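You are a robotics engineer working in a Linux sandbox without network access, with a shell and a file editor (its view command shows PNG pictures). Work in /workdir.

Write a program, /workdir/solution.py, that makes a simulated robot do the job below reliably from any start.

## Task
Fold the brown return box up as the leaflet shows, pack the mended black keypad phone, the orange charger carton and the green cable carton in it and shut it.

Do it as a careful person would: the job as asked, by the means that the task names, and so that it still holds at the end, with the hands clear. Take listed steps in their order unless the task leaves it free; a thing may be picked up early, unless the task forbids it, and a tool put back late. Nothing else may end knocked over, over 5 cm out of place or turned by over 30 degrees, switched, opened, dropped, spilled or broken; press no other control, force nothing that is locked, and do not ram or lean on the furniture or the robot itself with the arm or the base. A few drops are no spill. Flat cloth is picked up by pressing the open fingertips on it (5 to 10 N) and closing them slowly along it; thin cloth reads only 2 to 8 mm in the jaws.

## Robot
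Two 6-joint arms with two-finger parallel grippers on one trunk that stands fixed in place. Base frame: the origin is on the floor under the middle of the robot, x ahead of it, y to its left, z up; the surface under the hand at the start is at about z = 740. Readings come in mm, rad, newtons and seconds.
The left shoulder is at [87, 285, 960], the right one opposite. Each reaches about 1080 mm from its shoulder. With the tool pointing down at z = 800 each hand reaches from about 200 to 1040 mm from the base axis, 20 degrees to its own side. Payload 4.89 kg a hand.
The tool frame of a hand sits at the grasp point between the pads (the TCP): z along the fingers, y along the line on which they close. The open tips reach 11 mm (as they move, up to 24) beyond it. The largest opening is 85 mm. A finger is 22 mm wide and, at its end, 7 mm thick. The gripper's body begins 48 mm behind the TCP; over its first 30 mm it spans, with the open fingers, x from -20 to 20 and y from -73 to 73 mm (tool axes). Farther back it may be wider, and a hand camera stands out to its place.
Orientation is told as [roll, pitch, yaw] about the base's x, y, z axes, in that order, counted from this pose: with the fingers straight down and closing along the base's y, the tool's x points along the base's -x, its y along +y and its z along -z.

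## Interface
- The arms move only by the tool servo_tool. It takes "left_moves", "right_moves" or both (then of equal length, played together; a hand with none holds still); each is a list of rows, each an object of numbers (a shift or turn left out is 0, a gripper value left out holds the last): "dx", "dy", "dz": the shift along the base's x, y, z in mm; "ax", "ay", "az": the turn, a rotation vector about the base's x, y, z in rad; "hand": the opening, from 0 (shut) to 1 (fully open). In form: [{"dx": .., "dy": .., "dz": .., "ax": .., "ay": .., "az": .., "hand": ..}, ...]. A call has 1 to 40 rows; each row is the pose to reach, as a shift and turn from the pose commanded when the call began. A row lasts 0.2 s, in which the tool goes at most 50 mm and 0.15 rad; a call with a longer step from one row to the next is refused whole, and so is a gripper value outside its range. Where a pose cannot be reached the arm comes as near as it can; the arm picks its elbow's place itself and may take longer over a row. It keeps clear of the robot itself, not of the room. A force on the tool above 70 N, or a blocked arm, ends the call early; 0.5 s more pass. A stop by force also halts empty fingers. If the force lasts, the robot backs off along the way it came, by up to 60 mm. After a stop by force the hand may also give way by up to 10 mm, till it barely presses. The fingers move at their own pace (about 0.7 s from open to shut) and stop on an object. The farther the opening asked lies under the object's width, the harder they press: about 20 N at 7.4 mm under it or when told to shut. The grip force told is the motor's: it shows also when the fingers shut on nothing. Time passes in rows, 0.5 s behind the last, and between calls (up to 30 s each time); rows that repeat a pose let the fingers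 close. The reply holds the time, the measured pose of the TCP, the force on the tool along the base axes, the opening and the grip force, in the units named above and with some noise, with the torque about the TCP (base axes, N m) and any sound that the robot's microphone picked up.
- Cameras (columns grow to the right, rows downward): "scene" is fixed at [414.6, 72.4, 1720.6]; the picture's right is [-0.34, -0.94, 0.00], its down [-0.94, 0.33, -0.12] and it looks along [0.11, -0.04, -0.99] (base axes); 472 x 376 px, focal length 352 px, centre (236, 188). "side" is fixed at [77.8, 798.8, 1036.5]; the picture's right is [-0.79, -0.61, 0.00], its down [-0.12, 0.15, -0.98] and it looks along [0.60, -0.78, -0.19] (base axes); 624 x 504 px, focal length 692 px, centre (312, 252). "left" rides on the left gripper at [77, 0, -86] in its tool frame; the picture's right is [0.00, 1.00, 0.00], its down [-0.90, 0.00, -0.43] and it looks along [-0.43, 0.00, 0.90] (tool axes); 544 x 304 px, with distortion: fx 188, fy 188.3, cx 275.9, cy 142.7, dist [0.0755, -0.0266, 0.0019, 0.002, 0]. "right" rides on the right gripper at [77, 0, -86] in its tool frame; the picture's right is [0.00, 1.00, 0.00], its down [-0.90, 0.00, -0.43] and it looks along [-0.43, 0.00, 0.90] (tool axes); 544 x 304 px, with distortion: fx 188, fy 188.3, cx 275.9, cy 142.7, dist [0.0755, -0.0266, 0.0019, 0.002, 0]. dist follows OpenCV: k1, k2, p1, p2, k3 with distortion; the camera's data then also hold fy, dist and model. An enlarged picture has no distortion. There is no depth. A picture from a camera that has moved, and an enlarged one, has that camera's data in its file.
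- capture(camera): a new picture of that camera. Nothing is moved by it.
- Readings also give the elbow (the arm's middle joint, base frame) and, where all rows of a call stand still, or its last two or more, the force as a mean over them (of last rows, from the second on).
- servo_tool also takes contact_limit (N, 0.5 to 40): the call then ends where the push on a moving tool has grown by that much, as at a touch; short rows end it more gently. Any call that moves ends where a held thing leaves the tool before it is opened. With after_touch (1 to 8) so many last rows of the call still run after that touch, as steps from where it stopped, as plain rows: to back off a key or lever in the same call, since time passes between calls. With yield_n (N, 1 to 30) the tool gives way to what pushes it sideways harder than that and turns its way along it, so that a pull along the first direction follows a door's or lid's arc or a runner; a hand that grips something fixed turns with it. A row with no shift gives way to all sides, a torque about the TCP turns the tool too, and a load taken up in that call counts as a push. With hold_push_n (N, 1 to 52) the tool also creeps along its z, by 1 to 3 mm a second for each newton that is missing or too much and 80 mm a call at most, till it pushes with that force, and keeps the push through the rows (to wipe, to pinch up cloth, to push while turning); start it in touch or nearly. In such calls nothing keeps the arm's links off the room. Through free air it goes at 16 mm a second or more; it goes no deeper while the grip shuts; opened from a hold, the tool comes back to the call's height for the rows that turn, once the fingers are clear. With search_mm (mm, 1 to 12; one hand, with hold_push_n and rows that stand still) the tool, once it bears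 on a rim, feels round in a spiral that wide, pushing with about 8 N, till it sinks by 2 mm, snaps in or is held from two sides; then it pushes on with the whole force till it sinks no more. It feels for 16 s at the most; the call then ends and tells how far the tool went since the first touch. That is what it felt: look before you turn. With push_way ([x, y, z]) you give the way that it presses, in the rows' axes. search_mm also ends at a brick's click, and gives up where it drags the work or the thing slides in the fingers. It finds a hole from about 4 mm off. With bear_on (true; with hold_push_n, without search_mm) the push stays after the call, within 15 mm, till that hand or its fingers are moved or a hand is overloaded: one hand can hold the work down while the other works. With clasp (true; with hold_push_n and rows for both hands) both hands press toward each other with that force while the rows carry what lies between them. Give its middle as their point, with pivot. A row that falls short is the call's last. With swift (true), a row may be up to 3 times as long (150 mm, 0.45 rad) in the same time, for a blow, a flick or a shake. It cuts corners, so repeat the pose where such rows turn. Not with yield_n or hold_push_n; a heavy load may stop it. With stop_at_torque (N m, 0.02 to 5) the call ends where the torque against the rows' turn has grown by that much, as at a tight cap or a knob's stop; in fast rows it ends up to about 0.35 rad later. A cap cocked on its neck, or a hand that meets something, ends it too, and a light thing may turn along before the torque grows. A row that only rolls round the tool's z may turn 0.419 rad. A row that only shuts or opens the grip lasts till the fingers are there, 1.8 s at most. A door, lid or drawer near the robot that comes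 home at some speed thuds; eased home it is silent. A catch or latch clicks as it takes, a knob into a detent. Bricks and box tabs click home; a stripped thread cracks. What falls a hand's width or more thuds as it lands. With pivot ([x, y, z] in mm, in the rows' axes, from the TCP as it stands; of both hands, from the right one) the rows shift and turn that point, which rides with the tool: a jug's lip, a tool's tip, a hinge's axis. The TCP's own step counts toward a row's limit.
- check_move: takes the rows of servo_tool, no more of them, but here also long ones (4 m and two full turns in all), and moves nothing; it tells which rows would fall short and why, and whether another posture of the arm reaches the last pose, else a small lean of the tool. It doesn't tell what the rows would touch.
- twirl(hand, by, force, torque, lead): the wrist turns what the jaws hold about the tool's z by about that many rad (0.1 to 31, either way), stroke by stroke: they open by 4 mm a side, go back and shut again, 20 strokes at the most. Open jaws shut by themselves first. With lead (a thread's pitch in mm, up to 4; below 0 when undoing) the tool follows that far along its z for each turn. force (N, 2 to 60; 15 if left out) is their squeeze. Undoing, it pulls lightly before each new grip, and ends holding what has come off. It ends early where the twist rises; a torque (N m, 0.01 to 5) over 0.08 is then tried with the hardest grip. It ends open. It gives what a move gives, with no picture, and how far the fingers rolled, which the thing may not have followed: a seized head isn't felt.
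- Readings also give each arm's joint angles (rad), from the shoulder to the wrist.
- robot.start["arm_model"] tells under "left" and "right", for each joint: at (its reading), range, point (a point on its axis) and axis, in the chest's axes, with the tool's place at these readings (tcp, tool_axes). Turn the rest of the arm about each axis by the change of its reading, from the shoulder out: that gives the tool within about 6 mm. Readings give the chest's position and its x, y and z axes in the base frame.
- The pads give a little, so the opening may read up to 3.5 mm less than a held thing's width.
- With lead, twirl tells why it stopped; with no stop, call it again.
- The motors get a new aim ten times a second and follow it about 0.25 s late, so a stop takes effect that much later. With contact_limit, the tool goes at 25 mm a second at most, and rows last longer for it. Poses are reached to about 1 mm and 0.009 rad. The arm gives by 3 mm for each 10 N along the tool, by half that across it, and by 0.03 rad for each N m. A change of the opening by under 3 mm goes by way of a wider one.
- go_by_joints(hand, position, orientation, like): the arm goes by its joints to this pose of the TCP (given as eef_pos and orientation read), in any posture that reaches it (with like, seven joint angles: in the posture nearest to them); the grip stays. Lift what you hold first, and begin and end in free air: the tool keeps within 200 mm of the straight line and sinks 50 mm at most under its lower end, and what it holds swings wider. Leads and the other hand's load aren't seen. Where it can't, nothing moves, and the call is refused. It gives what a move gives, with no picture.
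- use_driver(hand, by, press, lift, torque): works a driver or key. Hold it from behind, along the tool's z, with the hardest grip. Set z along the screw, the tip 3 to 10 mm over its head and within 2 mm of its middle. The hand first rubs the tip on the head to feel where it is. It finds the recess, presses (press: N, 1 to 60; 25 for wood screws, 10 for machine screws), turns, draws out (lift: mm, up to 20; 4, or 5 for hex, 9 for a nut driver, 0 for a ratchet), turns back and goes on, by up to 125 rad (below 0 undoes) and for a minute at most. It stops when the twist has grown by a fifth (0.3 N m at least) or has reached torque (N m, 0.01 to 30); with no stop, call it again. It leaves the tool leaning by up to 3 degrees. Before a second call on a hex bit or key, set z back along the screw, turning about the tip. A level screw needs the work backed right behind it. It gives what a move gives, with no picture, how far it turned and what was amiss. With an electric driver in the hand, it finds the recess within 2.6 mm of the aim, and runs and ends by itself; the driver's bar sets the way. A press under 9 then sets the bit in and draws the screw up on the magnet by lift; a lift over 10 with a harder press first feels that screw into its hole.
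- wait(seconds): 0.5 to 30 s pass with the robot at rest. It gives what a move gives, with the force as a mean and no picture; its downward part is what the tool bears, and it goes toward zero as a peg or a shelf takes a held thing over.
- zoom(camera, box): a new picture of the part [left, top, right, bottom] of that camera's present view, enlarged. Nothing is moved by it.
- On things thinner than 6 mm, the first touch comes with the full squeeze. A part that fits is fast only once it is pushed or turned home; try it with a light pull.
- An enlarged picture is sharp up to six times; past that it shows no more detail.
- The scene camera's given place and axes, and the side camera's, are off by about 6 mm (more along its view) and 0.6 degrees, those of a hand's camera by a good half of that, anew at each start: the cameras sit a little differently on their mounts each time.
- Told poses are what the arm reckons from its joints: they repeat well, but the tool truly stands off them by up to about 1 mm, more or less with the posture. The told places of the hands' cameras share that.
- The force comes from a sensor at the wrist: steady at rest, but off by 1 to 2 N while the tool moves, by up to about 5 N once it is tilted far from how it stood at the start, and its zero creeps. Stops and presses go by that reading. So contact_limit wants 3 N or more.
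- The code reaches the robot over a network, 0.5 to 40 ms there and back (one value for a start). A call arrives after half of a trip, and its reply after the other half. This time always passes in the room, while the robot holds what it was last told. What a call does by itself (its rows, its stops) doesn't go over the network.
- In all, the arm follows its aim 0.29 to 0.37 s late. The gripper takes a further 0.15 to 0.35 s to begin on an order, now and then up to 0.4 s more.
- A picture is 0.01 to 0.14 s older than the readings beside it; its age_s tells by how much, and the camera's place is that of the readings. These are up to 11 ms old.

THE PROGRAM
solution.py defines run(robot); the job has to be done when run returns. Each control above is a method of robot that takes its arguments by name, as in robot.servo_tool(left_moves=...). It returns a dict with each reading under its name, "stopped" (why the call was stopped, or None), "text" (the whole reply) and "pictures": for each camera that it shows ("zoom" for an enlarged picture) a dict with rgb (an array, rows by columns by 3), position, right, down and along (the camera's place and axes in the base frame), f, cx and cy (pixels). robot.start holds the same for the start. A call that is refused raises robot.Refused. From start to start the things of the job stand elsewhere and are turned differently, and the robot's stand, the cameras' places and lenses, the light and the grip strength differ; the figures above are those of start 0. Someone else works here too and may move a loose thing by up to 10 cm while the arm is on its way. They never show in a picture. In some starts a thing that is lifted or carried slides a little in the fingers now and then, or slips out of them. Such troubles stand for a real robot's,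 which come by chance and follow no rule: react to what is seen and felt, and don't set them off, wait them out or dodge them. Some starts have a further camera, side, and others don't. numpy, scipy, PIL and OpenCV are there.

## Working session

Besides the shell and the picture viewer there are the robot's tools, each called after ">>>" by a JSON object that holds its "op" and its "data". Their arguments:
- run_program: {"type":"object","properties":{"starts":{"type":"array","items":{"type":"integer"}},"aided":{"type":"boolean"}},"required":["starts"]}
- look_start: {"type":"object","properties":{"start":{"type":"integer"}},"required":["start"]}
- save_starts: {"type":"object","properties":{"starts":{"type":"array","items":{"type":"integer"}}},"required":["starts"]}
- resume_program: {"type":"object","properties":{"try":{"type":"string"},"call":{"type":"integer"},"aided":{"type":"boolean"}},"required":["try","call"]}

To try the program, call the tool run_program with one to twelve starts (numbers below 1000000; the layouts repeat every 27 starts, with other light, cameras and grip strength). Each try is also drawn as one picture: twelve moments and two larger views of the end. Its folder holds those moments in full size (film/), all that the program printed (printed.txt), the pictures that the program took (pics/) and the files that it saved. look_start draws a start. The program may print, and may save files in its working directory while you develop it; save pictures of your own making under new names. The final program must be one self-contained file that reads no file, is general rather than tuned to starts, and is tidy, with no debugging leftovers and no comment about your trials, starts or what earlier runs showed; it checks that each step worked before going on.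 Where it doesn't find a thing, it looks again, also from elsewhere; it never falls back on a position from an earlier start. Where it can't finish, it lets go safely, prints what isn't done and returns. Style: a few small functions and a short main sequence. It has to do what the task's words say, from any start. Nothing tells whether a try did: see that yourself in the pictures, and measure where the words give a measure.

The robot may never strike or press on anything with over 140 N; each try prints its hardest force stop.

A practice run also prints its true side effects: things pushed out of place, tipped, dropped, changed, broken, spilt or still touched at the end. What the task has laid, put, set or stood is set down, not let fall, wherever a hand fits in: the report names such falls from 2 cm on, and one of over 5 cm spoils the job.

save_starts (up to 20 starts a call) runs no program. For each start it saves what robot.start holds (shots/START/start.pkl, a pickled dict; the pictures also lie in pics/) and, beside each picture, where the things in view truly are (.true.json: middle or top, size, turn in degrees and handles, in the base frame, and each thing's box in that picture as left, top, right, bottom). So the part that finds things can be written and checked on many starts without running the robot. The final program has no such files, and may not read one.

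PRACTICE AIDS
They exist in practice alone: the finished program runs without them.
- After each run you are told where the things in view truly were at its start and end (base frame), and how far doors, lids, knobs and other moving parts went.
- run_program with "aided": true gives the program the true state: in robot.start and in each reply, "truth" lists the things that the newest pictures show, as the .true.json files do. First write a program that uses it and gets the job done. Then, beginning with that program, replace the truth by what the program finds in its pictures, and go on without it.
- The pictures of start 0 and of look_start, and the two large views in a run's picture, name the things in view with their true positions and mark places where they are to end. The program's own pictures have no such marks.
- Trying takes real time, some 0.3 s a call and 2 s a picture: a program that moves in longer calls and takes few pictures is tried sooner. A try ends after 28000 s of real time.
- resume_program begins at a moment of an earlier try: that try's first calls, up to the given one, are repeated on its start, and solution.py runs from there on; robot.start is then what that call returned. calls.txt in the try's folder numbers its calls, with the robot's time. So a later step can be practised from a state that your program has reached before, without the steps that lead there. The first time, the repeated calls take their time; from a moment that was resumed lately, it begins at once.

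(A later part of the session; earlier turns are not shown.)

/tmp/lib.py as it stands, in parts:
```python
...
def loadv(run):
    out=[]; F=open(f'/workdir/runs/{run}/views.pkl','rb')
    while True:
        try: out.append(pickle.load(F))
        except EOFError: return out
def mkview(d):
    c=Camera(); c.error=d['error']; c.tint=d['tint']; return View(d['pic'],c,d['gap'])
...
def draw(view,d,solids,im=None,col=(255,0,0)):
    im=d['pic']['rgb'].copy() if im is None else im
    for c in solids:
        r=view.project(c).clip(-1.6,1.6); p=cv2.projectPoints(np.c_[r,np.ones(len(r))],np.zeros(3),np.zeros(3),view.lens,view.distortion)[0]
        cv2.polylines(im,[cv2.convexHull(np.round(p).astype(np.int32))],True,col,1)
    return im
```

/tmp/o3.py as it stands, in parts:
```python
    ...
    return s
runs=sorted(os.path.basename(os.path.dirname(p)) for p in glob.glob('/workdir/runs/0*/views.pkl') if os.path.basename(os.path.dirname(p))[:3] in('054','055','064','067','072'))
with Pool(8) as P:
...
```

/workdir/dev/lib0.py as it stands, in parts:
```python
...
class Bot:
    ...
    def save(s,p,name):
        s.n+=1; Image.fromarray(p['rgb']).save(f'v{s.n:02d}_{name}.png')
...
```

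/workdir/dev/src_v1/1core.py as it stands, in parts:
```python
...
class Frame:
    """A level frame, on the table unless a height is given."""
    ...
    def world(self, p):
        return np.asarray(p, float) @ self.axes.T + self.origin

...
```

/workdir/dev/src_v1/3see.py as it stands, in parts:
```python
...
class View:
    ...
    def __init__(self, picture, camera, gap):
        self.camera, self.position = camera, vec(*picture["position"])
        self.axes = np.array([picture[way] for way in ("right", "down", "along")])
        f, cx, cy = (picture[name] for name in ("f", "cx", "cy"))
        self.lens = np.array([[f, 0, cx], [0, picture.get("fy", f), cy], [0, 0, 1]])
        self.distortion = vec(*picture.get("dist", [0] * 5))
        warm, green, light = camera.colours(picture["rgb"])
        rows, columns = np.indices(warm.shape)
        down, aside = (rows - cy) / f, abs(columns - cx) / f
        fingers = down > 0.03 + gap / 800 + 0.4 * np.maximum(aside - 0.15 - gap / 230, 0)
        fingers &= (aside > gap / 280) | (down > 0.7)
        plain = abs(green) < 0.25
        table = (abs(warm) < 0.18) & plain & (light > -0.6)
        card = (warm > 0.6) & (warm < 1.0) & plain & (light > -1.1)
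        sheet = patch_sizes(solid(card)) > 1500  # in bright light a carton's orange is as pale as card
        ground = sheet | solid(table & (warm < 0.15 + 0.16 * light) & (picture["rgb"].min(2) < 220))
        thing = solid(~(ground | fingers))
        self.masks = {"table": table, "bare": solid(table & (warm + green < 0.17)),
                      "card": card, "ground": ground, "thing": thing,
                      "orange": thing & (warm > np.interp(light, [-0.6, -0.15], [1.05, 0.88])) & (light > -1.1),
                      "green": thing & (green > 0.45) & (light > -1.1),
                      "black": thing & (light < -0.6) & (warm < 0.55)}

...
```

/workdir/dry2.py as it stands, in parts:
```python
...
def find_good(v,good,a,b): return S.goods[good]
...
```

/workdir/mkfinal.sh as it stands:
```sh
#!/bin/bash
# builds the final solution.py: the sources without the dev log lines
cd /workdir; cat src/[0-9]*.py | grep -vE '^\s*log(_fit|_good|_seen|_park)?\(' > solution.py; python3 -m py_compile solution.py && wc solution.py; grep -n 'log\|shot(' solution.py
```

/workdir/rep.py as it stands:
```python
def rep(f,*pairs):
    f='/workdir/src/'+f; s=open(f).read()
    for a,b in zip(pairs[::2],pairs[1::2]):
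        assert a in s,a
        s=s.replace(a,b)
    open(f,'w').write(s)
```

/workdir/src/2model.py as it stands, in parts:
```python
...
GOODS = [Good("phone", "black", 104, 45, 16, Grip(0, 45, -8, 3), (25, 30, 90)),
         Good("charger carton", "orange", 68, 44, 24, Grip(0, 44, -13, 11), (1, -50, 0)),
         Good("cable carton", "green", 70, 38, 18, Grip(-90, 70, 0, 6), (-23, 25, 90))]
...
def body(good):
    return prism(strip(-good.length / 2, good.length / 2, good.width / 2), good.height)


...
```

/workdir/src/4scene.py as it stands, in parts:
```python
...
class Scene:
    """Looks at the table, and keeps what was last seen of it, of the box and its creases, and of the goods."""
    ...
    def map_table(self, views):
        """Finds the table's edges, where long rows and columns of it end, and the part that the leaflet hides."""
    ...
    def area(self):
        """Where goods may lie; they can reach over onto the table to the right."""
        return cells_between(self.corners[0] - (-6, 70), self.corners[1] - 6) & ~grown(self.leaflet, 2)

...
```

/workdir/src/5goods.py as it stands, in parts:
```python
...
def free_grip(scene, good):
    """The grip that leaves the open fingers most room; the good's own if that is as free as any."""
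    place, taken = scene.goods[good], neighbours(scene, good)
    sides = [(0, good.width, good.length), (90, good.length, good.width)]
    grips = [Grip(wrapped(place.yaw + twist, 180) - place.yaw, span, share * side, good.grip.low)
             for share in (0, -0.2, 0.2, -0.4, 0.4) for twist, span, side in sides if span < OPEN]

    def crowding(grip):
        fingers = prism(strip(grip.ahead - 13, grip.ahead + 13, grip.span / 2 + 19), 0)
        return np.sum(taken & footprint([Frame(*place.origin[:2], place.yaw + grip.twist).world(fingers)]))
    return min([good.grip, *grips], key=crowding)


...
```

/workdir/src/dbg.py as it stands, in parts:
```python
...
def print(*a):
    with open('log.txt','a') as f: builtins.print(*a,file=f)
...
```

```bash
cd /workdir && cat > /tmp/p1.py <<'E'
exec(open('/tmp/lib.py').read())
from PIL import Image
def log_good(good,rough,found,own,thing,share): print(good.name,found.origin,found.yaw,own,thing,share)
def log_fit(*a): pass
V=loadv('084_start187')
errs={d['hand']:d['error'] for d in V[10:14]}; errs={'left':V[10]['error']*0,'right':V[10]['error']*0,**errs}
wide=[mkview(dict(d,error=errs[d['hand']])) for d in V[:4]]
sc=Scene.__new__(Scene); sc.box=Frame(*V[10]['box']); sc.map_table(wide); print(sc.corners)
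f=find_good(wide,GOODS[0],sc.area(),sc.box)
rows=[]
for v,d in zip(wide,V):
    im=draw(v,d,[f.world(body(GOODS[0]))]); m=np.dstack([v.masks['black']*255,v.masks['thing']*120,v.masks['ground']*160]).astype(np.uint8)
    rows.append(np.hstack([im,m]))
Image.fromarray(np.vstack([rows[1],rows[3]])).save('/workdir/pics/m.png')
E
python3 /tmp/p1.py
```

```text
(array([ 231., -213.]), array([945., 366.]))
phone [ 435.2 -234.2  740. ] -0.0447864939079223 0.7446428571428572 0.9375 0.6956521739130435
```

View /workdir/pics/m.png

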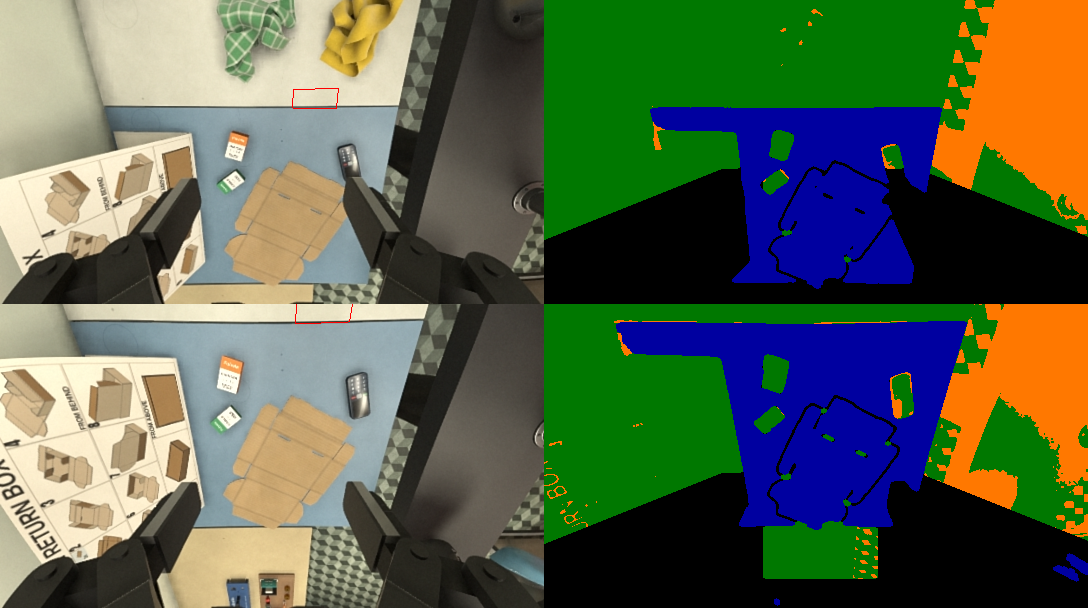

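```bash
cd /workdir && sed -i 's/rows\[1\],rows\[3\]/rows[0],rows[2]/' /tmp/p1.py && python3 /tmp/p1.py
```

```text
(array([ 231., -213.]), array([945., 366.]))
phone [ 435.2 -234.2  740. ] -0.0447864939079223 0.7446428571428572 0.9375 0.6956521739130435
```

View /workdir/pics/m.png

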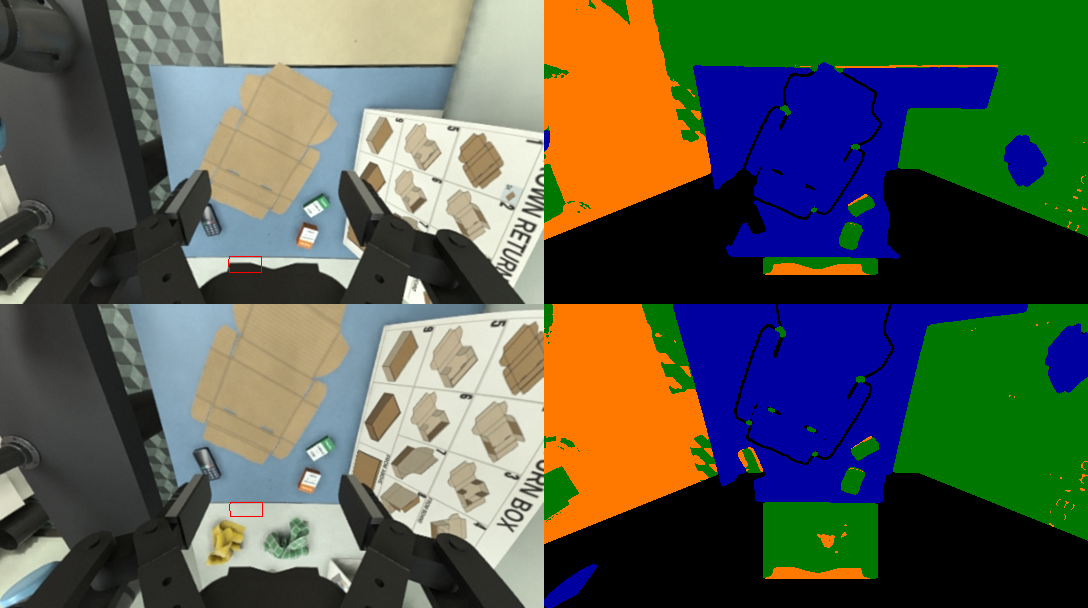

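```bash
cd /workdir && python3 - <<'E'
from rep import rep
rep('3see.py','(down > 0.7)','(down > 0.6)')
rep('5goods.py','(0, -0.2, 0.2, -0.4, 0.4)','(0, -0.2, 0.2, -0.35, 0.35, -0.48, 0.48)')
E
sed -i "s/in('054','055','064','067','072')/in('054','055','064','067','072','074','084')/" /tmp/o3.py; time python3 /tmp/o3.py 2>&1 | sed 's/ H:.*//' | cut -c1-120
```

```text
054_start10 W: b 0.45/0.71/0.66 e2 o 0.33/0.99/0.76 e1 g 0.30/0.88/0.74 e1
054_start14 W: b 0.46/0.83/0.83 e3 o 0.31/0.94/0.70 e2 g 0.30/0.88/0.92 e1
054_start15 W: b 0.41/0.69/0.89 e1 o 0.34/0.97/0.82 e1 g 0.28/0.78/0.92 e0
054_start19 W: b 0.44/0.74/0.74 e1 o 0.34/0.95/0.72 e1 g 0.29/0.88/0.69 e1
054_start20 W: b 0.31/0.68/0.89 e1 o 0.35/0.97/0.69 e1 g 0.29/0.89/0.92 e2
054_start23 W: b 0.32/0.64/0.80 e2 o 0.32/0.95/0.61 e1 g 0.29/0.89/0.88 e1
055_start0 W: b 0.44/0.68/0.88 e2 o 0.36/0.98/0.73 e4 g 0.29/0.85/0.78 e2
055_start1 W: b 0.38/0.78/0.77 e2 o 0.37/0.98/0.80 e3 g 0.29/0.89/0.83 e1
055_start11 W: b 0.37/0.72/0.90 e2 o 0.36/0.98/0.52 e3 g 0.29/0.89/0.69 e1
055_start12 W: b 0.34/0.65/0.81 e1 o 0.32/0.96/0.68 e2 g 0.23/0.82/0.64 e1
055_start13 W: b 0.37/0.73/0.92 e1 o 0.37/0.99/0.71 e4 g 0.31/0.94/0.85 e2
055_start15 W: b 0.42/0.67/0.88 e2 o 0.36/0.97/0.83 e1 g 0.26/0.80/0.93 e1
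055_start17 W: b 0.38/0.72/0.75 e0 o 0.25/0.96/0.72 e2 g 0.25/0.80/0.93 e2
055_start2 W: b 0.35/0.68/0.75 e1 o 0.33/0.99/0.62 e3 g 0.28/0.90/0.78 e1
055_start4 W: b 0.43/0.76/0.88 e1 o 0.27/0.95/0.80 e2 g 0.30/0.84/0.89 e2
055_start5 W: b 0.36/0.86/0.78 e1 o 0.37/0.99/0.59 e1 g 0.29/0.83/0.91 e2
055_start6 W: b 0.34/0.72/0.81 e2 o 0.31/0.92/0.68 e3 g 0.31/0.88/0.82 e2
055_start7 W: b 0.32/0.65/0.79 e1 o 0.33/0.98/0.68 e2 g 0.29/0.90/0.84 e2
064_start11 W: b 0.36/0.70/0.88 e1 o 0.35/0.98/0.54 e3 g 0.30/0.91/0.69 e1
064_start13 W: b 0.36/0.71/0.92 e1 o 0.35/0.98/0.73 e4 g 0.32/0.94/0.85 e2
064_start16 W: b 0.38/0.71/0.75 e2 o 0.38/0.98/0.74 e2 g 0.32/0.93/0.90 e2
064_start18 W: b 0.38/0.77/0.75 e2 o 0.32/0.99/0.60 e3 g 0.30/0.89/0.85 e3
064_start21 W: b 0.32/0.66/0.82 e1 o 0.34/0.95/0.55 e4 g 0.25/0.84/0.74 e2
064_start22 W: b 0.36/0.59/0.73 e0 o 0.37/0.99/0.77 e3 g 0.28/0.86/0.93 e3
064_start25 W: b 0.32/0.67/0.87 e1 o 0.33/0.95/0.75 e2 g 0.30/0.81/0.81 e1
064_start26 W: b 0.32/0.69/0.86 e1 o 0.35/0.96/0.76 e2 g 0.28/0.83/0.76 e0
064_start3 W: b 0.34/0.60/0.78 e2 o 0.32/0.98/0.79 e2 g 0.23/0.83/0.92 e1
064_start6 W: b 0.33/0.72/0.78 e1 o 0.33/0.93/0.67 e4 g 0.31/0.86/0.81 e2
064_start8 W: b 0.32/0.64/0.79 e1 o 0.30/0.99/0.58 e1 g 0.21/0.84/0.72 e1
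064_start9 W: b 0.42/0.81/0.65 e2 o 0.35/0.99/0.62 e3 g 0.23/0.85/0.93 e1
067_start44 W: b 0.41/0.74/0.75 e1 o 0.34/0.99/0.73 e3 g 0.26/0.77/0.92 e1
067_start62 W: b 0.37/0.72/0.88 e0 o 0.31/0.99/0.63 e0 g 0.22/0.83/0.72 e1
072_start10 W: b 0.43/0.69/0.67 e3 o 0.32/0.97/0.75 e1 g 0.26/0.75/0.70 e2
072_start17 W: b 0.40/0.74/0.74 e1 o 0.27/0.97/0.70 e1 g 0.26/0.82/0.93 e2
072_start44 W: b 0.40/0.67/0.72 e0 o 0.32/0.94/0.70 e2 g 0.27/0.79/0.91 e1
072_start8 W: b 0.31/0.62/0.81 e1 o 0.30/0.95/0.56 e2 g 0.23/0.85/0.71 e1
074_start135 W: b 0.40/0.71/0.88 e1 o 0.35/0.96/0.69 e0 g 0.27/0.84/0.78 e1
074_start139 W: b 0.32/0.65/0.81 e2 o 0.30/1.00/0.74 e2 g 0.26/0.79/0.88 e2
074_start140 W: b 0.29/0.84/0.76 e4 o 0.32/0.97/0.61 e2 g 0.28/0.85/0.93 e1
074_start142 W: b 0.28/0.65/0.83 e1 o 0.33/0.99/0.62 e0 g 0.29/0.92/0.84 e1
074_start144 W: b 0.40/0.84/0.67 e2 o 0.37/0.99/0.64 e1 g 0.26/0.82/0.92 e1
074_start145 W: b 0.51/0.76/0.70 e1 o 0.33/0.96/0.75 e2 g 0.29/0.91/0.72 e1
074_start147 W: b 0.34/0.54/0.68 e2 o 0.30/0.96/0.71 e3 g 0.24/0.81/0.66 e0
074_start149 W: b 0.42/0.81/0.84 e1 o 0.35/0.99/0.69 e1 g 0.31/0.89/0.88 e1
074_start150 W: b 0.38/0.63/0.83 e1 o 0.27/0.95/0.83 e3 g 0.27/0.82/0.92 e2
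074_start151 W: b 0.37/0.69/0.76 e1 o 0.39/0.97/0.76 e3 g 0.31/0.92/0.91 e1
074_start155 W: b 0.42/0.72/0.87 e1 o 0.32/0.97/0.70 e1 g 0.29/0.84/0.94 e1
074_start156 W: b 0.28/0.55/0.68 e2 o 0.26/0.91/0.57 e5 g 0.27/0.87/0.75 e1
084_start165 W: b 0.39/0.69/0.86 e2 o 0.35/1.00/0.70 e1 g 0.27/0.85/0.92 e2
084_start170 W: b 0.41/0.72/0.88 e2 o 0.29/0.99/0.57 e2 g 0.27/0.90/0.73 e1
084_start176 W: b 0.40/0.82/0.82 e2 o 0.32/0.98/0.68 e1 g 0.29/0.88/0.87 e1
084_start184 W: b 0.43/0.71/0.86 e2 o 0.38/0.98/0.78 e2 g 0.27/0.81/0.93 e1
084_start187 W: b 0.32/0.70/0.91 e3 o 0.32/0.94/0.77 e2 g 0.28/0.81/0.82 e2
084_start188 W: b 0.34/0.69/0.85 e1 o 0.36/0.98/0.70 e1 g 0.29/0.90/0.75 e1
real	1m22.566s
user	2m11.142s
sys	0m30.832s
```

```bash
cd /workdir && ./mkfinal.sh; awk 'length>125{print FILENAME": "FNR": "length}' solution.py; cp solution.py dev/final_v2.py
```

```text
 1026  6482 50452 solution.py
287:        """Warmth, greenness and brightness of each pixel against those of the table, on log scales."""
288:        r, g, b = np.log(cv2.GaussianBlur(rgb.astype(np.float32), (0, 0), 0.7) + 4).transpose(2, 0, 1)
```

>>> {"op": "run_program", "data": {"starts": [189,190,191,193,194,195,196,198,200,202,204,207]}}

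```text
start 189: the program ran to its end; ended at 518 s after 318 calls; force stops 0; side effects: none; picture: runs/085_start189/film.png
truly, at the start (base frame, mm): brown return box middle [541.0, 148.0, 741.0], turned -54.0 degrees; mended black keypad phone middle [458.0, -68.0, 748.0], turned -104.0 degrees; brown return box inside top [542.0, 149.0, 743.0], turned -54.0 degrees; orange charger carton middle [733.0, 21.0, 752.0], turned 122.0 degrees; green cable carton middle [641.0, -94.0, 749.0], turned 99.0 degrees; brown return box left lid wing middle [611.0, 335.0, 741.0], turned to 0.0 degrees (shut 90.0, open 0.0); brown return box lid flap middle [735.0, 291.0, 741.0], turned to 0.0 degrees (shut 90.0, open 0.0); brown return box lid middle [674.0, 246.0, 741.0], turned to -0.0 degrees (shut 90.0, open 0.0); brown return box left back ear middle [538.0, 295.0, 741.0], turned to 0.0 degrees (shut 90.0, open 0.0); brown return box back wall middle [609.0, 198.0, 741.0], turned to -0.0 degrees (shut 90.0, open 0.0); brown return box right front ear middle [542.0, -1.0, 741.0], turned to -0.0 degrees (shut 90.0, open 0.0); brown return box right lid wing middle [741.0, 160.0, 741.0], turned to 0.0 degrees (shut 90.0, open 0.0); yellow polishing cloth middle [453.0, -322.0, 760.0], its own corners [[527.0, -271.0, 741.0], [510.0, -364.0, 743.0], [388.0, -398.0, 741.0], [474.0, -259.0, 750.0]], 24% lying open; brown return box right side middle [612.0, 51.0, 741.0], turned to 0.0 degrees (shut 90.0, open 0.0); brown return box left side middle [469.0, 244.0, 741.0], turned to 0.0 degrees (shut 90.0, open 0.0); green bench cloth middle [674.0, -326.0, 765.0], its own corners [[594.0, -311.0, 755.0], [591.0, -386.0, 745.0], [638.0, -369.0, 767.0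], [699.0, -216.0, 741.0]], 22% lying open
truly, at the end (base frame, mm): brown return box middle [455.0, 219.0, 741.0], turned -88.0 degrees; mended black keypad phone middle [479.0, 251.0, 751.0], turned 2.0 degrees; brown return box inside top [457.0, 219.0, 743.0], turned -88.0 degrees; orange charger carton middle [461.0, 168.0, 755.0], turned 93.0 degrees; green cable carton middle [433.0, 243.0, 752.0], turned -178.0 degrees; brown return box right lid wing middle [464.0, 127.0, 771.0], turned to 91.1 degrees (shut 90.0, open 0.0); brown return box left lid wing middle [456.0, 310.0, 771.0], turned to 90.9 degrees (shut 90.0, open 0.0); brown return box right side middle [460.0, 122.0, 765.0], turned to 90.4 degrees (shut 90.0, open 0.0); brown return box left side middle [451.0, 315.0, 765.0], turned to 90.4 degrees (shut 90.0, open 0.0); brown return box lid middle [463.0, 219.0, 788.0], turned to 92.7 degrees (shut 90.0, open 0.0); brown return box left back ear middle [511.0, 291.0, 765.0], turned to 89.4 degrees (shut 90.0, open 0.0); brown return box right front ear middle [400.0, 149.0, 765.0], turned to 89.6 degrees (shut 90.0, open 0.0); brown return box right back ear middle [517.0, 151.0, 765.0], turned to 89.4 degrees (shut 90.0, open 0.0); brown return box left front ear middle [394.0, 283.0, 765.0], turned to 89.6 degrees (shut 90.0, open 0.0); brown return box wall top middle [397.0, 216.0, 789.0], turned to 87.0 degrees (shut 90.0, open 0.0); brown return box lid flap middle [405.0, 216.0, 769.0], turned to 86.9 degrees (shut 90.0, open 0.0)
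truly, parts that move: brown return box left lid wing turns from 90 (shut) to 0 (open) degrees: 0 at the start, 0 to 160.2 on the way, 90.9 at the end; brown return box lid flap turns from 90 (shut) to 0 (open) degrees: 0 at the start, 0 to 119.6 on the way, 86.9 at the end; brown return box lid turns from 90 (shut) to 0 (open) degrees: -0 at the start, -0.1 to 92.7 on the way, 92.7 at the end; brown return box left back ear turns from 90 (shut) to 0 (open) degrees: 0 at the start, -72.6 to 170.3 on the way, 89.4 at the end; brown return box back wall turns from 90 (shut) to 0 (open) degrees: -0 at the start, -0.2 to 90.5 on the way, 87.3 at the end; brown return box right front ear turns from 90 (shut) to 0 (open) degrees: -0 at the start, -70.8 to 164.2 on the way, 89.6 at the end; brown return box right lid wing turns from 90 (shut) to 0 (open) degrees: 0 at the start, 0 to 160.5 on the way, 91.1 at the end; brown return box right side turns from 90 (shut) to 0 (open) degrees: 0 at the start, 0 to 158.5 on the way, 90.4 at the end
trouble: the charger carton wasn't gripped
the box is folded, packed and shut

start 190: the program ran to its end; ended at 527 s after 316 calls; force stops 0; side effects: none; picture: runs/085_start190/film.png
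truly, at the start (base frame, mm): brown return box middle [498.0, 211.0, 741.0], turned -64.0 degrees; mended black keypad phone middle [606.0, -167.0, 748.0], turned 38.0 degrees; brown return box inside top [499.0, 212.0, 743.0], turned -64.0 degrees; orange charger carton middle [654.0, -47.0, 752.0], turned 65.0 degrees; green cable carton middle [453.0, -16.0, 749.0], turned 1.0 degrees; brown return box left lid wing middle [602.0, 383.0, 741.0], turned to 0.0 degrees (shut 90.0, open 0.0); yellow polishing cloth middle [453.0, -372.0, 760.0], its own corners [[527.0, -321.0, 741.0], [510.0, -414.0, 743.0], [388.0, -448.0, 741.0], [474.0, -309.0, 750.0]], 24% lying open; brown return box lid flap middle [715.0, 316.0, 741.0], turned to 0.0 degrees (shut 90.0, open 0.0); brown return box lid middle [647.0, 283.0, 741.0], turned to 0.0 degrees (shut 90.0, open 0.0); green bench cloth middle [674.0, -376.0, 765.0], its own corners [[594.0, -361.0, 755.0], [591.0, -436.0, 745.0], [638.0, -419.0, 767.0], [699.0, -266.0, 741.0]], 22% lying open; brown return box right front ear middle [471.0, 65.0, 741.0], turned to -0.0 degrees (shut 90.0, open 0.0); brown return box left back ear middle [522.0, 356.0, 741.0], turned to 0.0 degrees (shut 90.0, open 0.0); brown return box back wall middle [574.0, 248.0, 741.0], turned to -0.0 degrees (shut 90.0, open 0.0); brown return box right side middle [550.0, 103.0, 741.0], turned to 0.0 degrees (shut 90.0, open 0.0); brown return box right lid wing middle [696.0, 186.0, 741.0], turned to 0.0 degrees (shut 90.0, open 0.0); brown return box left side middle [446.0, 320.0, 741.0], turned to 0.0 degrees (shut 90.0, open 0.0)
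truly, at the end (base frame, mm): brown return box middle [455.0, 181.0, 741.0], turned -88.0 degrees; mended black keypad phone middle [479.0, 210.0, 751.0], turned -179.0 degrees; brown return box inside top [457.0, 181.0, 743.0], turned -88.0 degrees; orange charger carton middle [459.0, 130.0, 755.0], turned 91.0 degrees; green cable carton middle [429.0, 204.0, 752.0], turned 2.0 degrees; brown return box right lid wing middle [463.0, 89.0, 771.0], turned to 91.0 degrees (shut 90.0, open 0.0); brown return box left lid wing middle [456.0, 272.0, 771.0], turned to 91.6 degrees (shut 90.0, open 0.0); brown return box right side middle [459.0, 84.0, 765.0], turned to 89.9 degrees (shut 90.0, open 0.0); brown return box left side middle [451.0, 277.0, 765.0], turned to 90.1 degrees (shut 90.0, open 0.0); brown return box lid middle [462.0, 181.0, 789.0], turned to 92.5 degrees (shut 90.0, open 0.0); brown return box left back ear middle [511.0, 253.0, 765.0], turned to 89.4 degrees (shut 90.0, open 0.0); brown return box right front ear middle [399.0, 111.0, 765.0], turned to 89.6 degrees (shut 90.0, open 0.0); brown return box right back ear middle [516.0, 113.0, 765.0], turned to 89.4 degrees (shut 90.0, open 0.0); brown return box left front ear middle [394.0, 246.0, 765.0], turned to 89.6 degrees (shut 90.0, open 0.0); brown return box wall top middle [397.0, 178.0, 789.0], turned to 88.1 degrees (shut 90.0, open 0.0); brown return box lid flap middle [405.0, 179.0, 770.0], turned to 87.0 degrees (shut 90.0, open 0.0)
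truly, parts that move: brown return box left lid wing turns from 90 (shut) to 0 (open) degrees: 0 at the start, 0 to 161.3 on the way, 91.6 at the end; brown return box lid flap turns from 90 (shut) to 0 (open) degrees: 0 at the start, 0 to 117.2 on the way, 87 at the end; brown return box lid turns from 90 (shut) to 0 (open) degrees: 0 at the start, -0.2 to 92.5 on the way, 92.5 at the end; brown return box right front ear turns from 90 (shut) to 0 (open) degrees: -0 at the start, -71.3 to 166.5 on the way, 89.6 at the end; brown return box left back ear turns from 90 (shut) to 0 (open) degrees: 0 at the start, -73.8 to 170.2 on the way, 89.4 at the end; brown return box back wall turns from 90 (shut) to 0 (open) degrees: -0 at the start, -0.2 to 90.6 on the way, 87.3 at the end; brown return box right side turns from 90 (shut) to 0 (open) degrees: 0 at the start, 0 to 158.6 on the way, 89.9 at the end; brown return box right lid wing turns from 90 (shut) to 0 (open) degrees: 0 at the start, 0 to 160.3 on the way, 91 at the end
trouble: stopped in row 13 (right hand): the held thing left the tool; the commanded pose is now the measured one
the box is folded, packed and shut

start 191: the program ran to its end; ended at 500 s after 300 calls; force stops 0; side effects: none; picture: runs/085_start191/film.png
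truly, at the start (base frame, mm): brown return box middle [371.0, 53.0, 741.0], turned -69.0 degrees; mended black keypad phone middle [296.0, -238.0, 748.0], turned 96.0 degrees; brown return box inside top [372.0, 54.0, 743.0], turned -69.0 degrees; orange charger carton middle [500.0, -204.0, 752.0], turned -134.0 degrees; green cable carton middle [547.0, -108.0, 749.0], turned 3.0 degrees; brown return box lid middle [525.0, 113.0, 741.0], turned to -0.0 degrees (shut 90.0, open 0.0); green bench cloth middle [574.0, -476.0, 765.0], its own corners [[494.0, -461.0, 755.0], [492.0, -536.0, 745.0], [538.0, -518.0, 767.0], [599.0, -366.0, 741.0]], 22% lying open; brown return box lid flap middle [595.0, 141.0, 741.0], turned to 0.0 degrees (shut 90.0, open 0.0); brown return box right lid wing middle [567.0, 13.0, 741.0], turned to 0.0 degrees (shut 90.0, open 0.0); brown return box back wall middle [450.0, 84.0, 741.0], turned to -0.0 degrees (shut 90.0, open 0.0); brown return box right back ear middle [493.0, -28.0, 741.0], turned to 0.0 degrees (shut 90.0, open 0.0); brown return box left lid wing middle [487.0, 216.0, 741.0], turned to 0.0 degrees (shut 90.0, open 0.0); small white spray middle [518.0, -655.0, 798.0], turned -90.0 degrees; brown return box left back ear middle [406.0, 196.0, 741.0], turned to 0.0 degrees (shut 90.0, open 0.0); brown return box right side middle [414.0, -59.0, 741.0], turned to 0.0 degrees (shut 90.0, open 0.0); box folding leaflet middle [849.0, 20.0, 873.0], turned -90.0 degrees
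truly, at the end (base frame, mm): brown return box middle [429.0, 82.0, 741.0], turned -88.0 degrees; mended black keypad phone middle [452.0, 114.0, 751.0], turned -179.0 degrees; brown return box inside top [430.0, 82.0, 743.0], turned -88.0 degrees; orange charger carton middle [434.0, 31.0, 755.0], turned -89.0 degrees; green cable carton middle [404.0, 106.0, 752.0], turned 1.0 degrees; brown return box right lid wing middle [436.0, -10.0, 771.0], turned to 91.3 degrees (shut 90.0, open 0.0); brown return box left lid wing middle [430.0, 173.0, 771.0], turned to 92.1 degrees (shut 90.0, open 0.0); brown return box right side middle [432.0, -15.0, 765.0], turned to 90.3 degrees (shut 90.0, open 0.0); brown return box left side middle [425.0, 178.0, 765.0], turned to 90.4 degrees (shut 90.0, open 0.0); brown return box lid middle [436.0, 82.0, 789.0], turned to 92.6 degrees (shut 90.0, open 0.0); brown return box left back ear middle [485.0, 154.0, 765.0], turned to 89.4 degrees (shut 90.0, open 0.0); brown return box right front ear middle [373.0, 12.0, 765.0], turned to 89.6 degrees (shut 90.0, open 0.0); brown return box right back ear middle [490.0, 14.0, 765.0], turned to 89.4 degrees (shut 90.0, open 0.0); brown return box left front ear middle [368.0, 147.0, 765.0], turned to 89.6 degrees (shut 90.0, open 0.0); brown return box wall top middle [370.0, 80.0, 789.0], turned to 88.8 degrees (shut 90.0, open 0.0); brown return box lid flap middle [379.0, 80.0, 769.0], turned to 86.9 degrees (shut 90.0, open 0.0)
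truly, parts that move: brown return box lid turns from 90 (shut) to 0 (open) degrees: -0 at the start, -0.1 to 92.6 on the way, 92.6 at the end; brown return box lid flap turns from 90 (shut) to 0 (open) degrees: 0 at the start, 0 to 120.3 on the way, 86.9 at the end; brown return box right lid wing turns from 90 (shut) to 0 (open) degrees: 0 at the start, 0 to 160.8 on the way, 91.3 at the end; brown return box back wall turns from 90 (shut) to 0 (open) degrees: -0 at the start, -0.2 to 90.5 on the way, 87.3 at the end; brown return box right back ear turns from 90 (shut) to 0 (open) degrees: 0 at the start, -72.7 to 172 on the way, 89.4 at the end; brown return box left lid wing turns from 90 (shut) to 0 (open) degrees: 0 at the start, 0 to 162 on the way, 92.1 at the end; brown return box left back ear turns from 90 (shut) to 0 (open) degrees: 0 at the start, -73.7 to 170.2 on the way, 89.4 at the end; brown return box right side turns from 90 (shut) to 0 (open) degrees: 0 at the start, 0 to 159.1 on the way, 90.3 at the end
the box is folded, packed and shut

start 193: the program ran to its end; ended at 488 s after 291 calls; force stops 0; side effects: none; picture: runs/085_start193/film.png
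truly, at the start (base frame, mm): brown return box middle [458.0, 144.0, 741.0], turned -103.0 degrees; mended black keypad phone middle [446.0, -122.0, 748.0], turned -130.0 degrees; brown return box inside top [460.0, 143.0, 743.0], turned -103.0 degrees; orange charger carton middle [613.0, -99.0, 752.0], turned -77.0 degrees; green cable carton middle [746.0, -61.0, 749.0], turned -76.0 degrees; green bench cloth middle [674.0, -376.0, 765.0], its own corners [[594.0, -361.0, 755.0], [591.0, -436.0, 745.0], [638.0, -419.0, 767.0], [699.0, -266.0, 741.0]], 22% lying open; brown return box left back ear middle [567.0, 242.0, 741.0], turned to 0.0 degrees (shut 90.0, open 0.0); brown return box left lid wing middle [646.0, 214.0, 741.0], turned to 0.0 degrees (shut 90.0, open 0.0); brown return box back wall middle [542.0, 125.0, 741.0], turned to -0.0 degrees (shut 90.0, open 0.0); brown return box left side middle [484.0, 261.0, 741.0], turned to 0.0 degrees (shut 90.0, open 0.0); brown return box lid middle [620.0, 108.0, 741.0], turned to -0.0 degrees (shut 90.0, open 0.0); yellow polishing cloth middle [453.0, -372.0, 760.0], its own corners [[527.0, -321.0, 741.0], [510.0, -414.0, 743.0], [388.0, -448.0, 741.0], [474.0, -309.0, 750.0]], 24% lying open; brown return box right lid wing middle [599.0, 1.0, 741.0], turned to 0.0 degrees (shut 90.0, open 0.0); brown return box lid flap middle [693.0, 91.0, 741.0], turned to 0.0 degrees (shut 90.0, open 0.0); brown return box left front ear middle [399.0, 280.0, 741.0], turned to -0.0 degrees (shut 90.0, open 0.0); brown return box front wall middle [375.0, 162.0, 741.0], turned to -0.0 degrees (shut 90.0, open 0.0)
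truly, at the end (base frame, mm): brown return box middle [456.0, 183.0, 741.0], turned -88.0 degrees; mended black keypad phone middle [482.0, 213.0, 751.0], turned 2.0 degrees; brown return box inside top [458.0, 183.0, 743.0], turned -88.0 degrees; orange charger carton middle [461.0, 130.0, 755.0], turned -90.0 degrees; green cable carton middle [433.0, 208.0, 752.0], turned 2.0 degrees; brown return box left lid wing middle [457.0, 274.0, 771.0], turned to 91.8 degrees (shut 90.0, open 0.0); brown return box right lid wing middle [464.0, 91.0, 771.0], turned to 89.8 degrees (shut 90.0, open 0.0); brown return box left side middle [453.0, 279.0, 765.0], turned to 90.4 degrees (shut 90.0, open 0.0); brown return box right side middle [460.0, 86.0, 765.0], turned to 90.4 degrees (shut 90.0, open 0.0); brown return box lid middle [463.0, 183.0, 789.0], turned to 92.5 degrees (shut 90.0, open 0.0); brown return box left back ear middle [512.0, 255.0, 765.0], turned to 89.4 degrees (shut 90.0, open 0.0); brown return box right front ear middle [401.0, 113.0, 765.0], turned to 89.6 degrees (shut 90.0, open 0.0); brown return box right back ear middle [517.0, 115.0, 765.0], turned to 89.4 degrees (shut 90.0, open 0.0); brown return box left front ear middle [395.0, 248.0, 765.0], turned to 89.6 degrees (shut 90.0, open 0.0); brown return box wall top middle [398.0, 180.0, 789.0], turned to 87.2 degrees (shut 90.0, open 0.0); brown return box lid flap middle [406.0, 181.0, 770.0], turned to 87.0 degrees (shut 90.0, open 0.0)
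truly, parts that move: brown return box left back ear turns from 90 (shut) to 0 (open) degrees: 0 at the start, -73 to 170.7 on the way, 89.4 at the end; brown return box left lid wing turns from 90 (shut) to 0 (open) degrees: 0 at the start, 0 to 161.4 on the way, 91.8 at the end; brown return box back wall turns from 90 (shut) to 0 (open) degrees: -0 at the start, -0.2 to 90.5 on the way, 87.3 at the end; brown return box left side turns from 90 (shut) to 0 (open) degrees: 0 at the start, 0 to 159.2 on the way, 90.4 at the end; brown return box lid turns from 90 (shut) to 0 (open) degrees: -0 at the start, -0.2 to 92.5 on the way, 92.5 at the end; brown return box right lid wing turns from 90 (shut) to 0 (open) degrees: 0 at the start, 0 to 158.3 on the way, 89.8 at the end; brown return box lid flap turns from 90 (shut) to 0 (open) degrees: 0 at the start, 0 to 119.9 on the way, 87 at the end; brown return box left front ear turns from 90 (shut) to 0 (open) degrees: -0 at the start, -73 to 163.3 on the way, 89.6 at the end
the box is folded, packed and shut

start 194: the program ran to its end; ended at 481 s after 290 calls; force stops 0; side effects: none; picture: runs/085_start194/film.png
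truly, at the start (base frame, mm): brown return box middle [516.0, -41.0, 741.0], turned -54.0 degrees; mended black keypad phone middle [602.0, -281.0, 748.0], turned -2.0 degrees; brown return box inside top [517.0, -40.0, 743.0], turned -54.0 degrees; orange charger carton middle [810.0, -206.0, 752.0], turned 153.0 degrees; green cable carton middle [723.0, -203.0, 749.0], turned 161.0 degrees; brown return box left back ear middle [514.0, 105.0, 741.0], turned to 0.0 degrees (shut 90.0, open 0.0); brown return box back wall middle [585.0, 9.0, 741.0], turned to -0.0 degrees (shut 90.0, open 0.0); brown return box left lid wing middle [587.0, 146.0, 741.0], turned to 0.0 degrees (shut 90.0, open 0.0); brown return box lid middle [650.0, 56.0, 741.0], turned to -0.0 degrees (shut 90.0, open 0.0); brown return box left side middle [445.0, 56.0, 741.0], turned to 0.0 degrees (shut 90.0, open 0.0); yellow polishing cloth middle [503.0, -472.0, 760.0], its own corners [[577.0, -421.0, 741.0], [560.0, -514.0, 743.0], [438.0, -548.0, 741.0], [524.0, -409.0, 750.0]], 24% lying open; green bench cloth middle [724.0, -476.0, 765.0], its own corners [[644.0, -461.0, 755.0], [641.0, -536.0, 745.0], [688.0, -519.0, 767.0], [749.0, -366.0, 741.0]], 22% lying open; brown return box lid flap middle [711.0, 100.0, 741.0], turned to 0.0 degrees (shut 90.0, open 0.0); brown return box right back ear middle [655.0, -89.0, 741.0], turned to 0.0 degrees (shut 90.0, open 0.0); brown return box right lid wing middle [716.0, -31.0, 741.0], turned to 0.0 degrees (shut 90.0, open 0.0); brown return box left front ear middle [375.0, 4.0, 741.0], turned to -0.0 degrees (shut 90.0, open 0.0)
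truly, at the end (base frame, mm): brown return box middle [508.0, 82.0, 741.0], turned -88.0 degrees; mended black keypad phone middle [534.0, 115.0, 751.0], turned 1.0 degrees; brown return box inside top [510.0, 82.0, 743.0], turned -88.0 degrees; orange charger carton middle [512.0, 31.0, 755.0], turned 92.0 degrees; green cable carton middle [484.0, 107.0, 752.0], turned -178.0 degrees; brown return box left lid wing middle [510.0, 173.0, 772.0], turned to 91.1 degrees (shut 90.0, open 0.0); brown return box right lid wing middle [515.0, -10.0, 772.0], turned to 91.2 degrees (shut 90.0, open 0.0); brown return box left side middle [505.0, 178.0, 765.0], turned to 90.4 degrees (shut 90.0, open 0.0); brown return box right side middle [511.0, -15.0, 765.0], turned to 90.4 degrees (shut 90.0, open 0.0); brown return box lid middle [515.0, 82.0, 789.0], turned to 92.4 degrees (shut 90.0, open 0.0); brown return box left back ear middle [564.0, 153.0, 765.0], turned to 89.4 degrees (shut 90.0, open 0.0); brown return box right front ear middle [452.0, 13.0, 765.0], turned to 89.6 degrees (shut 90.0, open 0.0); brown return box right back ear middle [569.0, 14.0, 765.0], turned to 89.4 degrees (shut 90.0, open 0.0); brown return box left front ear middle [448.0, 147.0, 765.0], turned to 89.6 degrees (shut 90.0, open 0.0); brown return box wall top middle [450.0, 80.0, 789.0], turned to 88.2 degrees (shut 90.0, open 0.0); brown return box lid flap middle [458.0, 80.0, 770.0], turned to 87.1 degrees (shut 90.0, open 0.0)
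truly, parts that move: brown return box left back ear turns from 90 (shut) to 0 (open) degrees: 0 at the start, -71.2 to 171.4 on the way, 89.4 at the end; brown return box back wall turns from 90 (shut) to 0 (open) degrees: -0 at the start, -0.2 to 90.6 on the way, 87.3 at the end; brown return box left lid wing turns from 90 (shut) to 0 (open) degrees: 0 at the start, 0 to 160.3 on the way, 91.1 at the end; brown return box lid turns from 90 (shut) to 0 (open) degrees: -0 at the start, -0.2 to 92.4 on the way, 92.4 at the end; brown return box left side turns from 90 (shut) to 0 (open) degrees: 0 at the start, 0 to 158.6 on the way, 90.4 at the end; brown return box lid flap turns from 90 (shut) to 0 (open) degrees: 0 at the start, 0 to 119.7 on the way, 87.1 at the end; brown return box right back ear turns from 90 (shut) to 0 (open) degrees: 0 at the start, -72.6 to 170.7 on the way, 89.4 at the end; brown return box right lid wing turns from 90 (shut) to 0 (open) degrees: 0 at the start, 0 to 160.7 on the way, 91.2 at the end
the box is folded, packed and shut

start 195: the program ran to its end; ended at 483 s after 288 calls; force stops 0; side effects: none; picture: runs/085_start195/film.png
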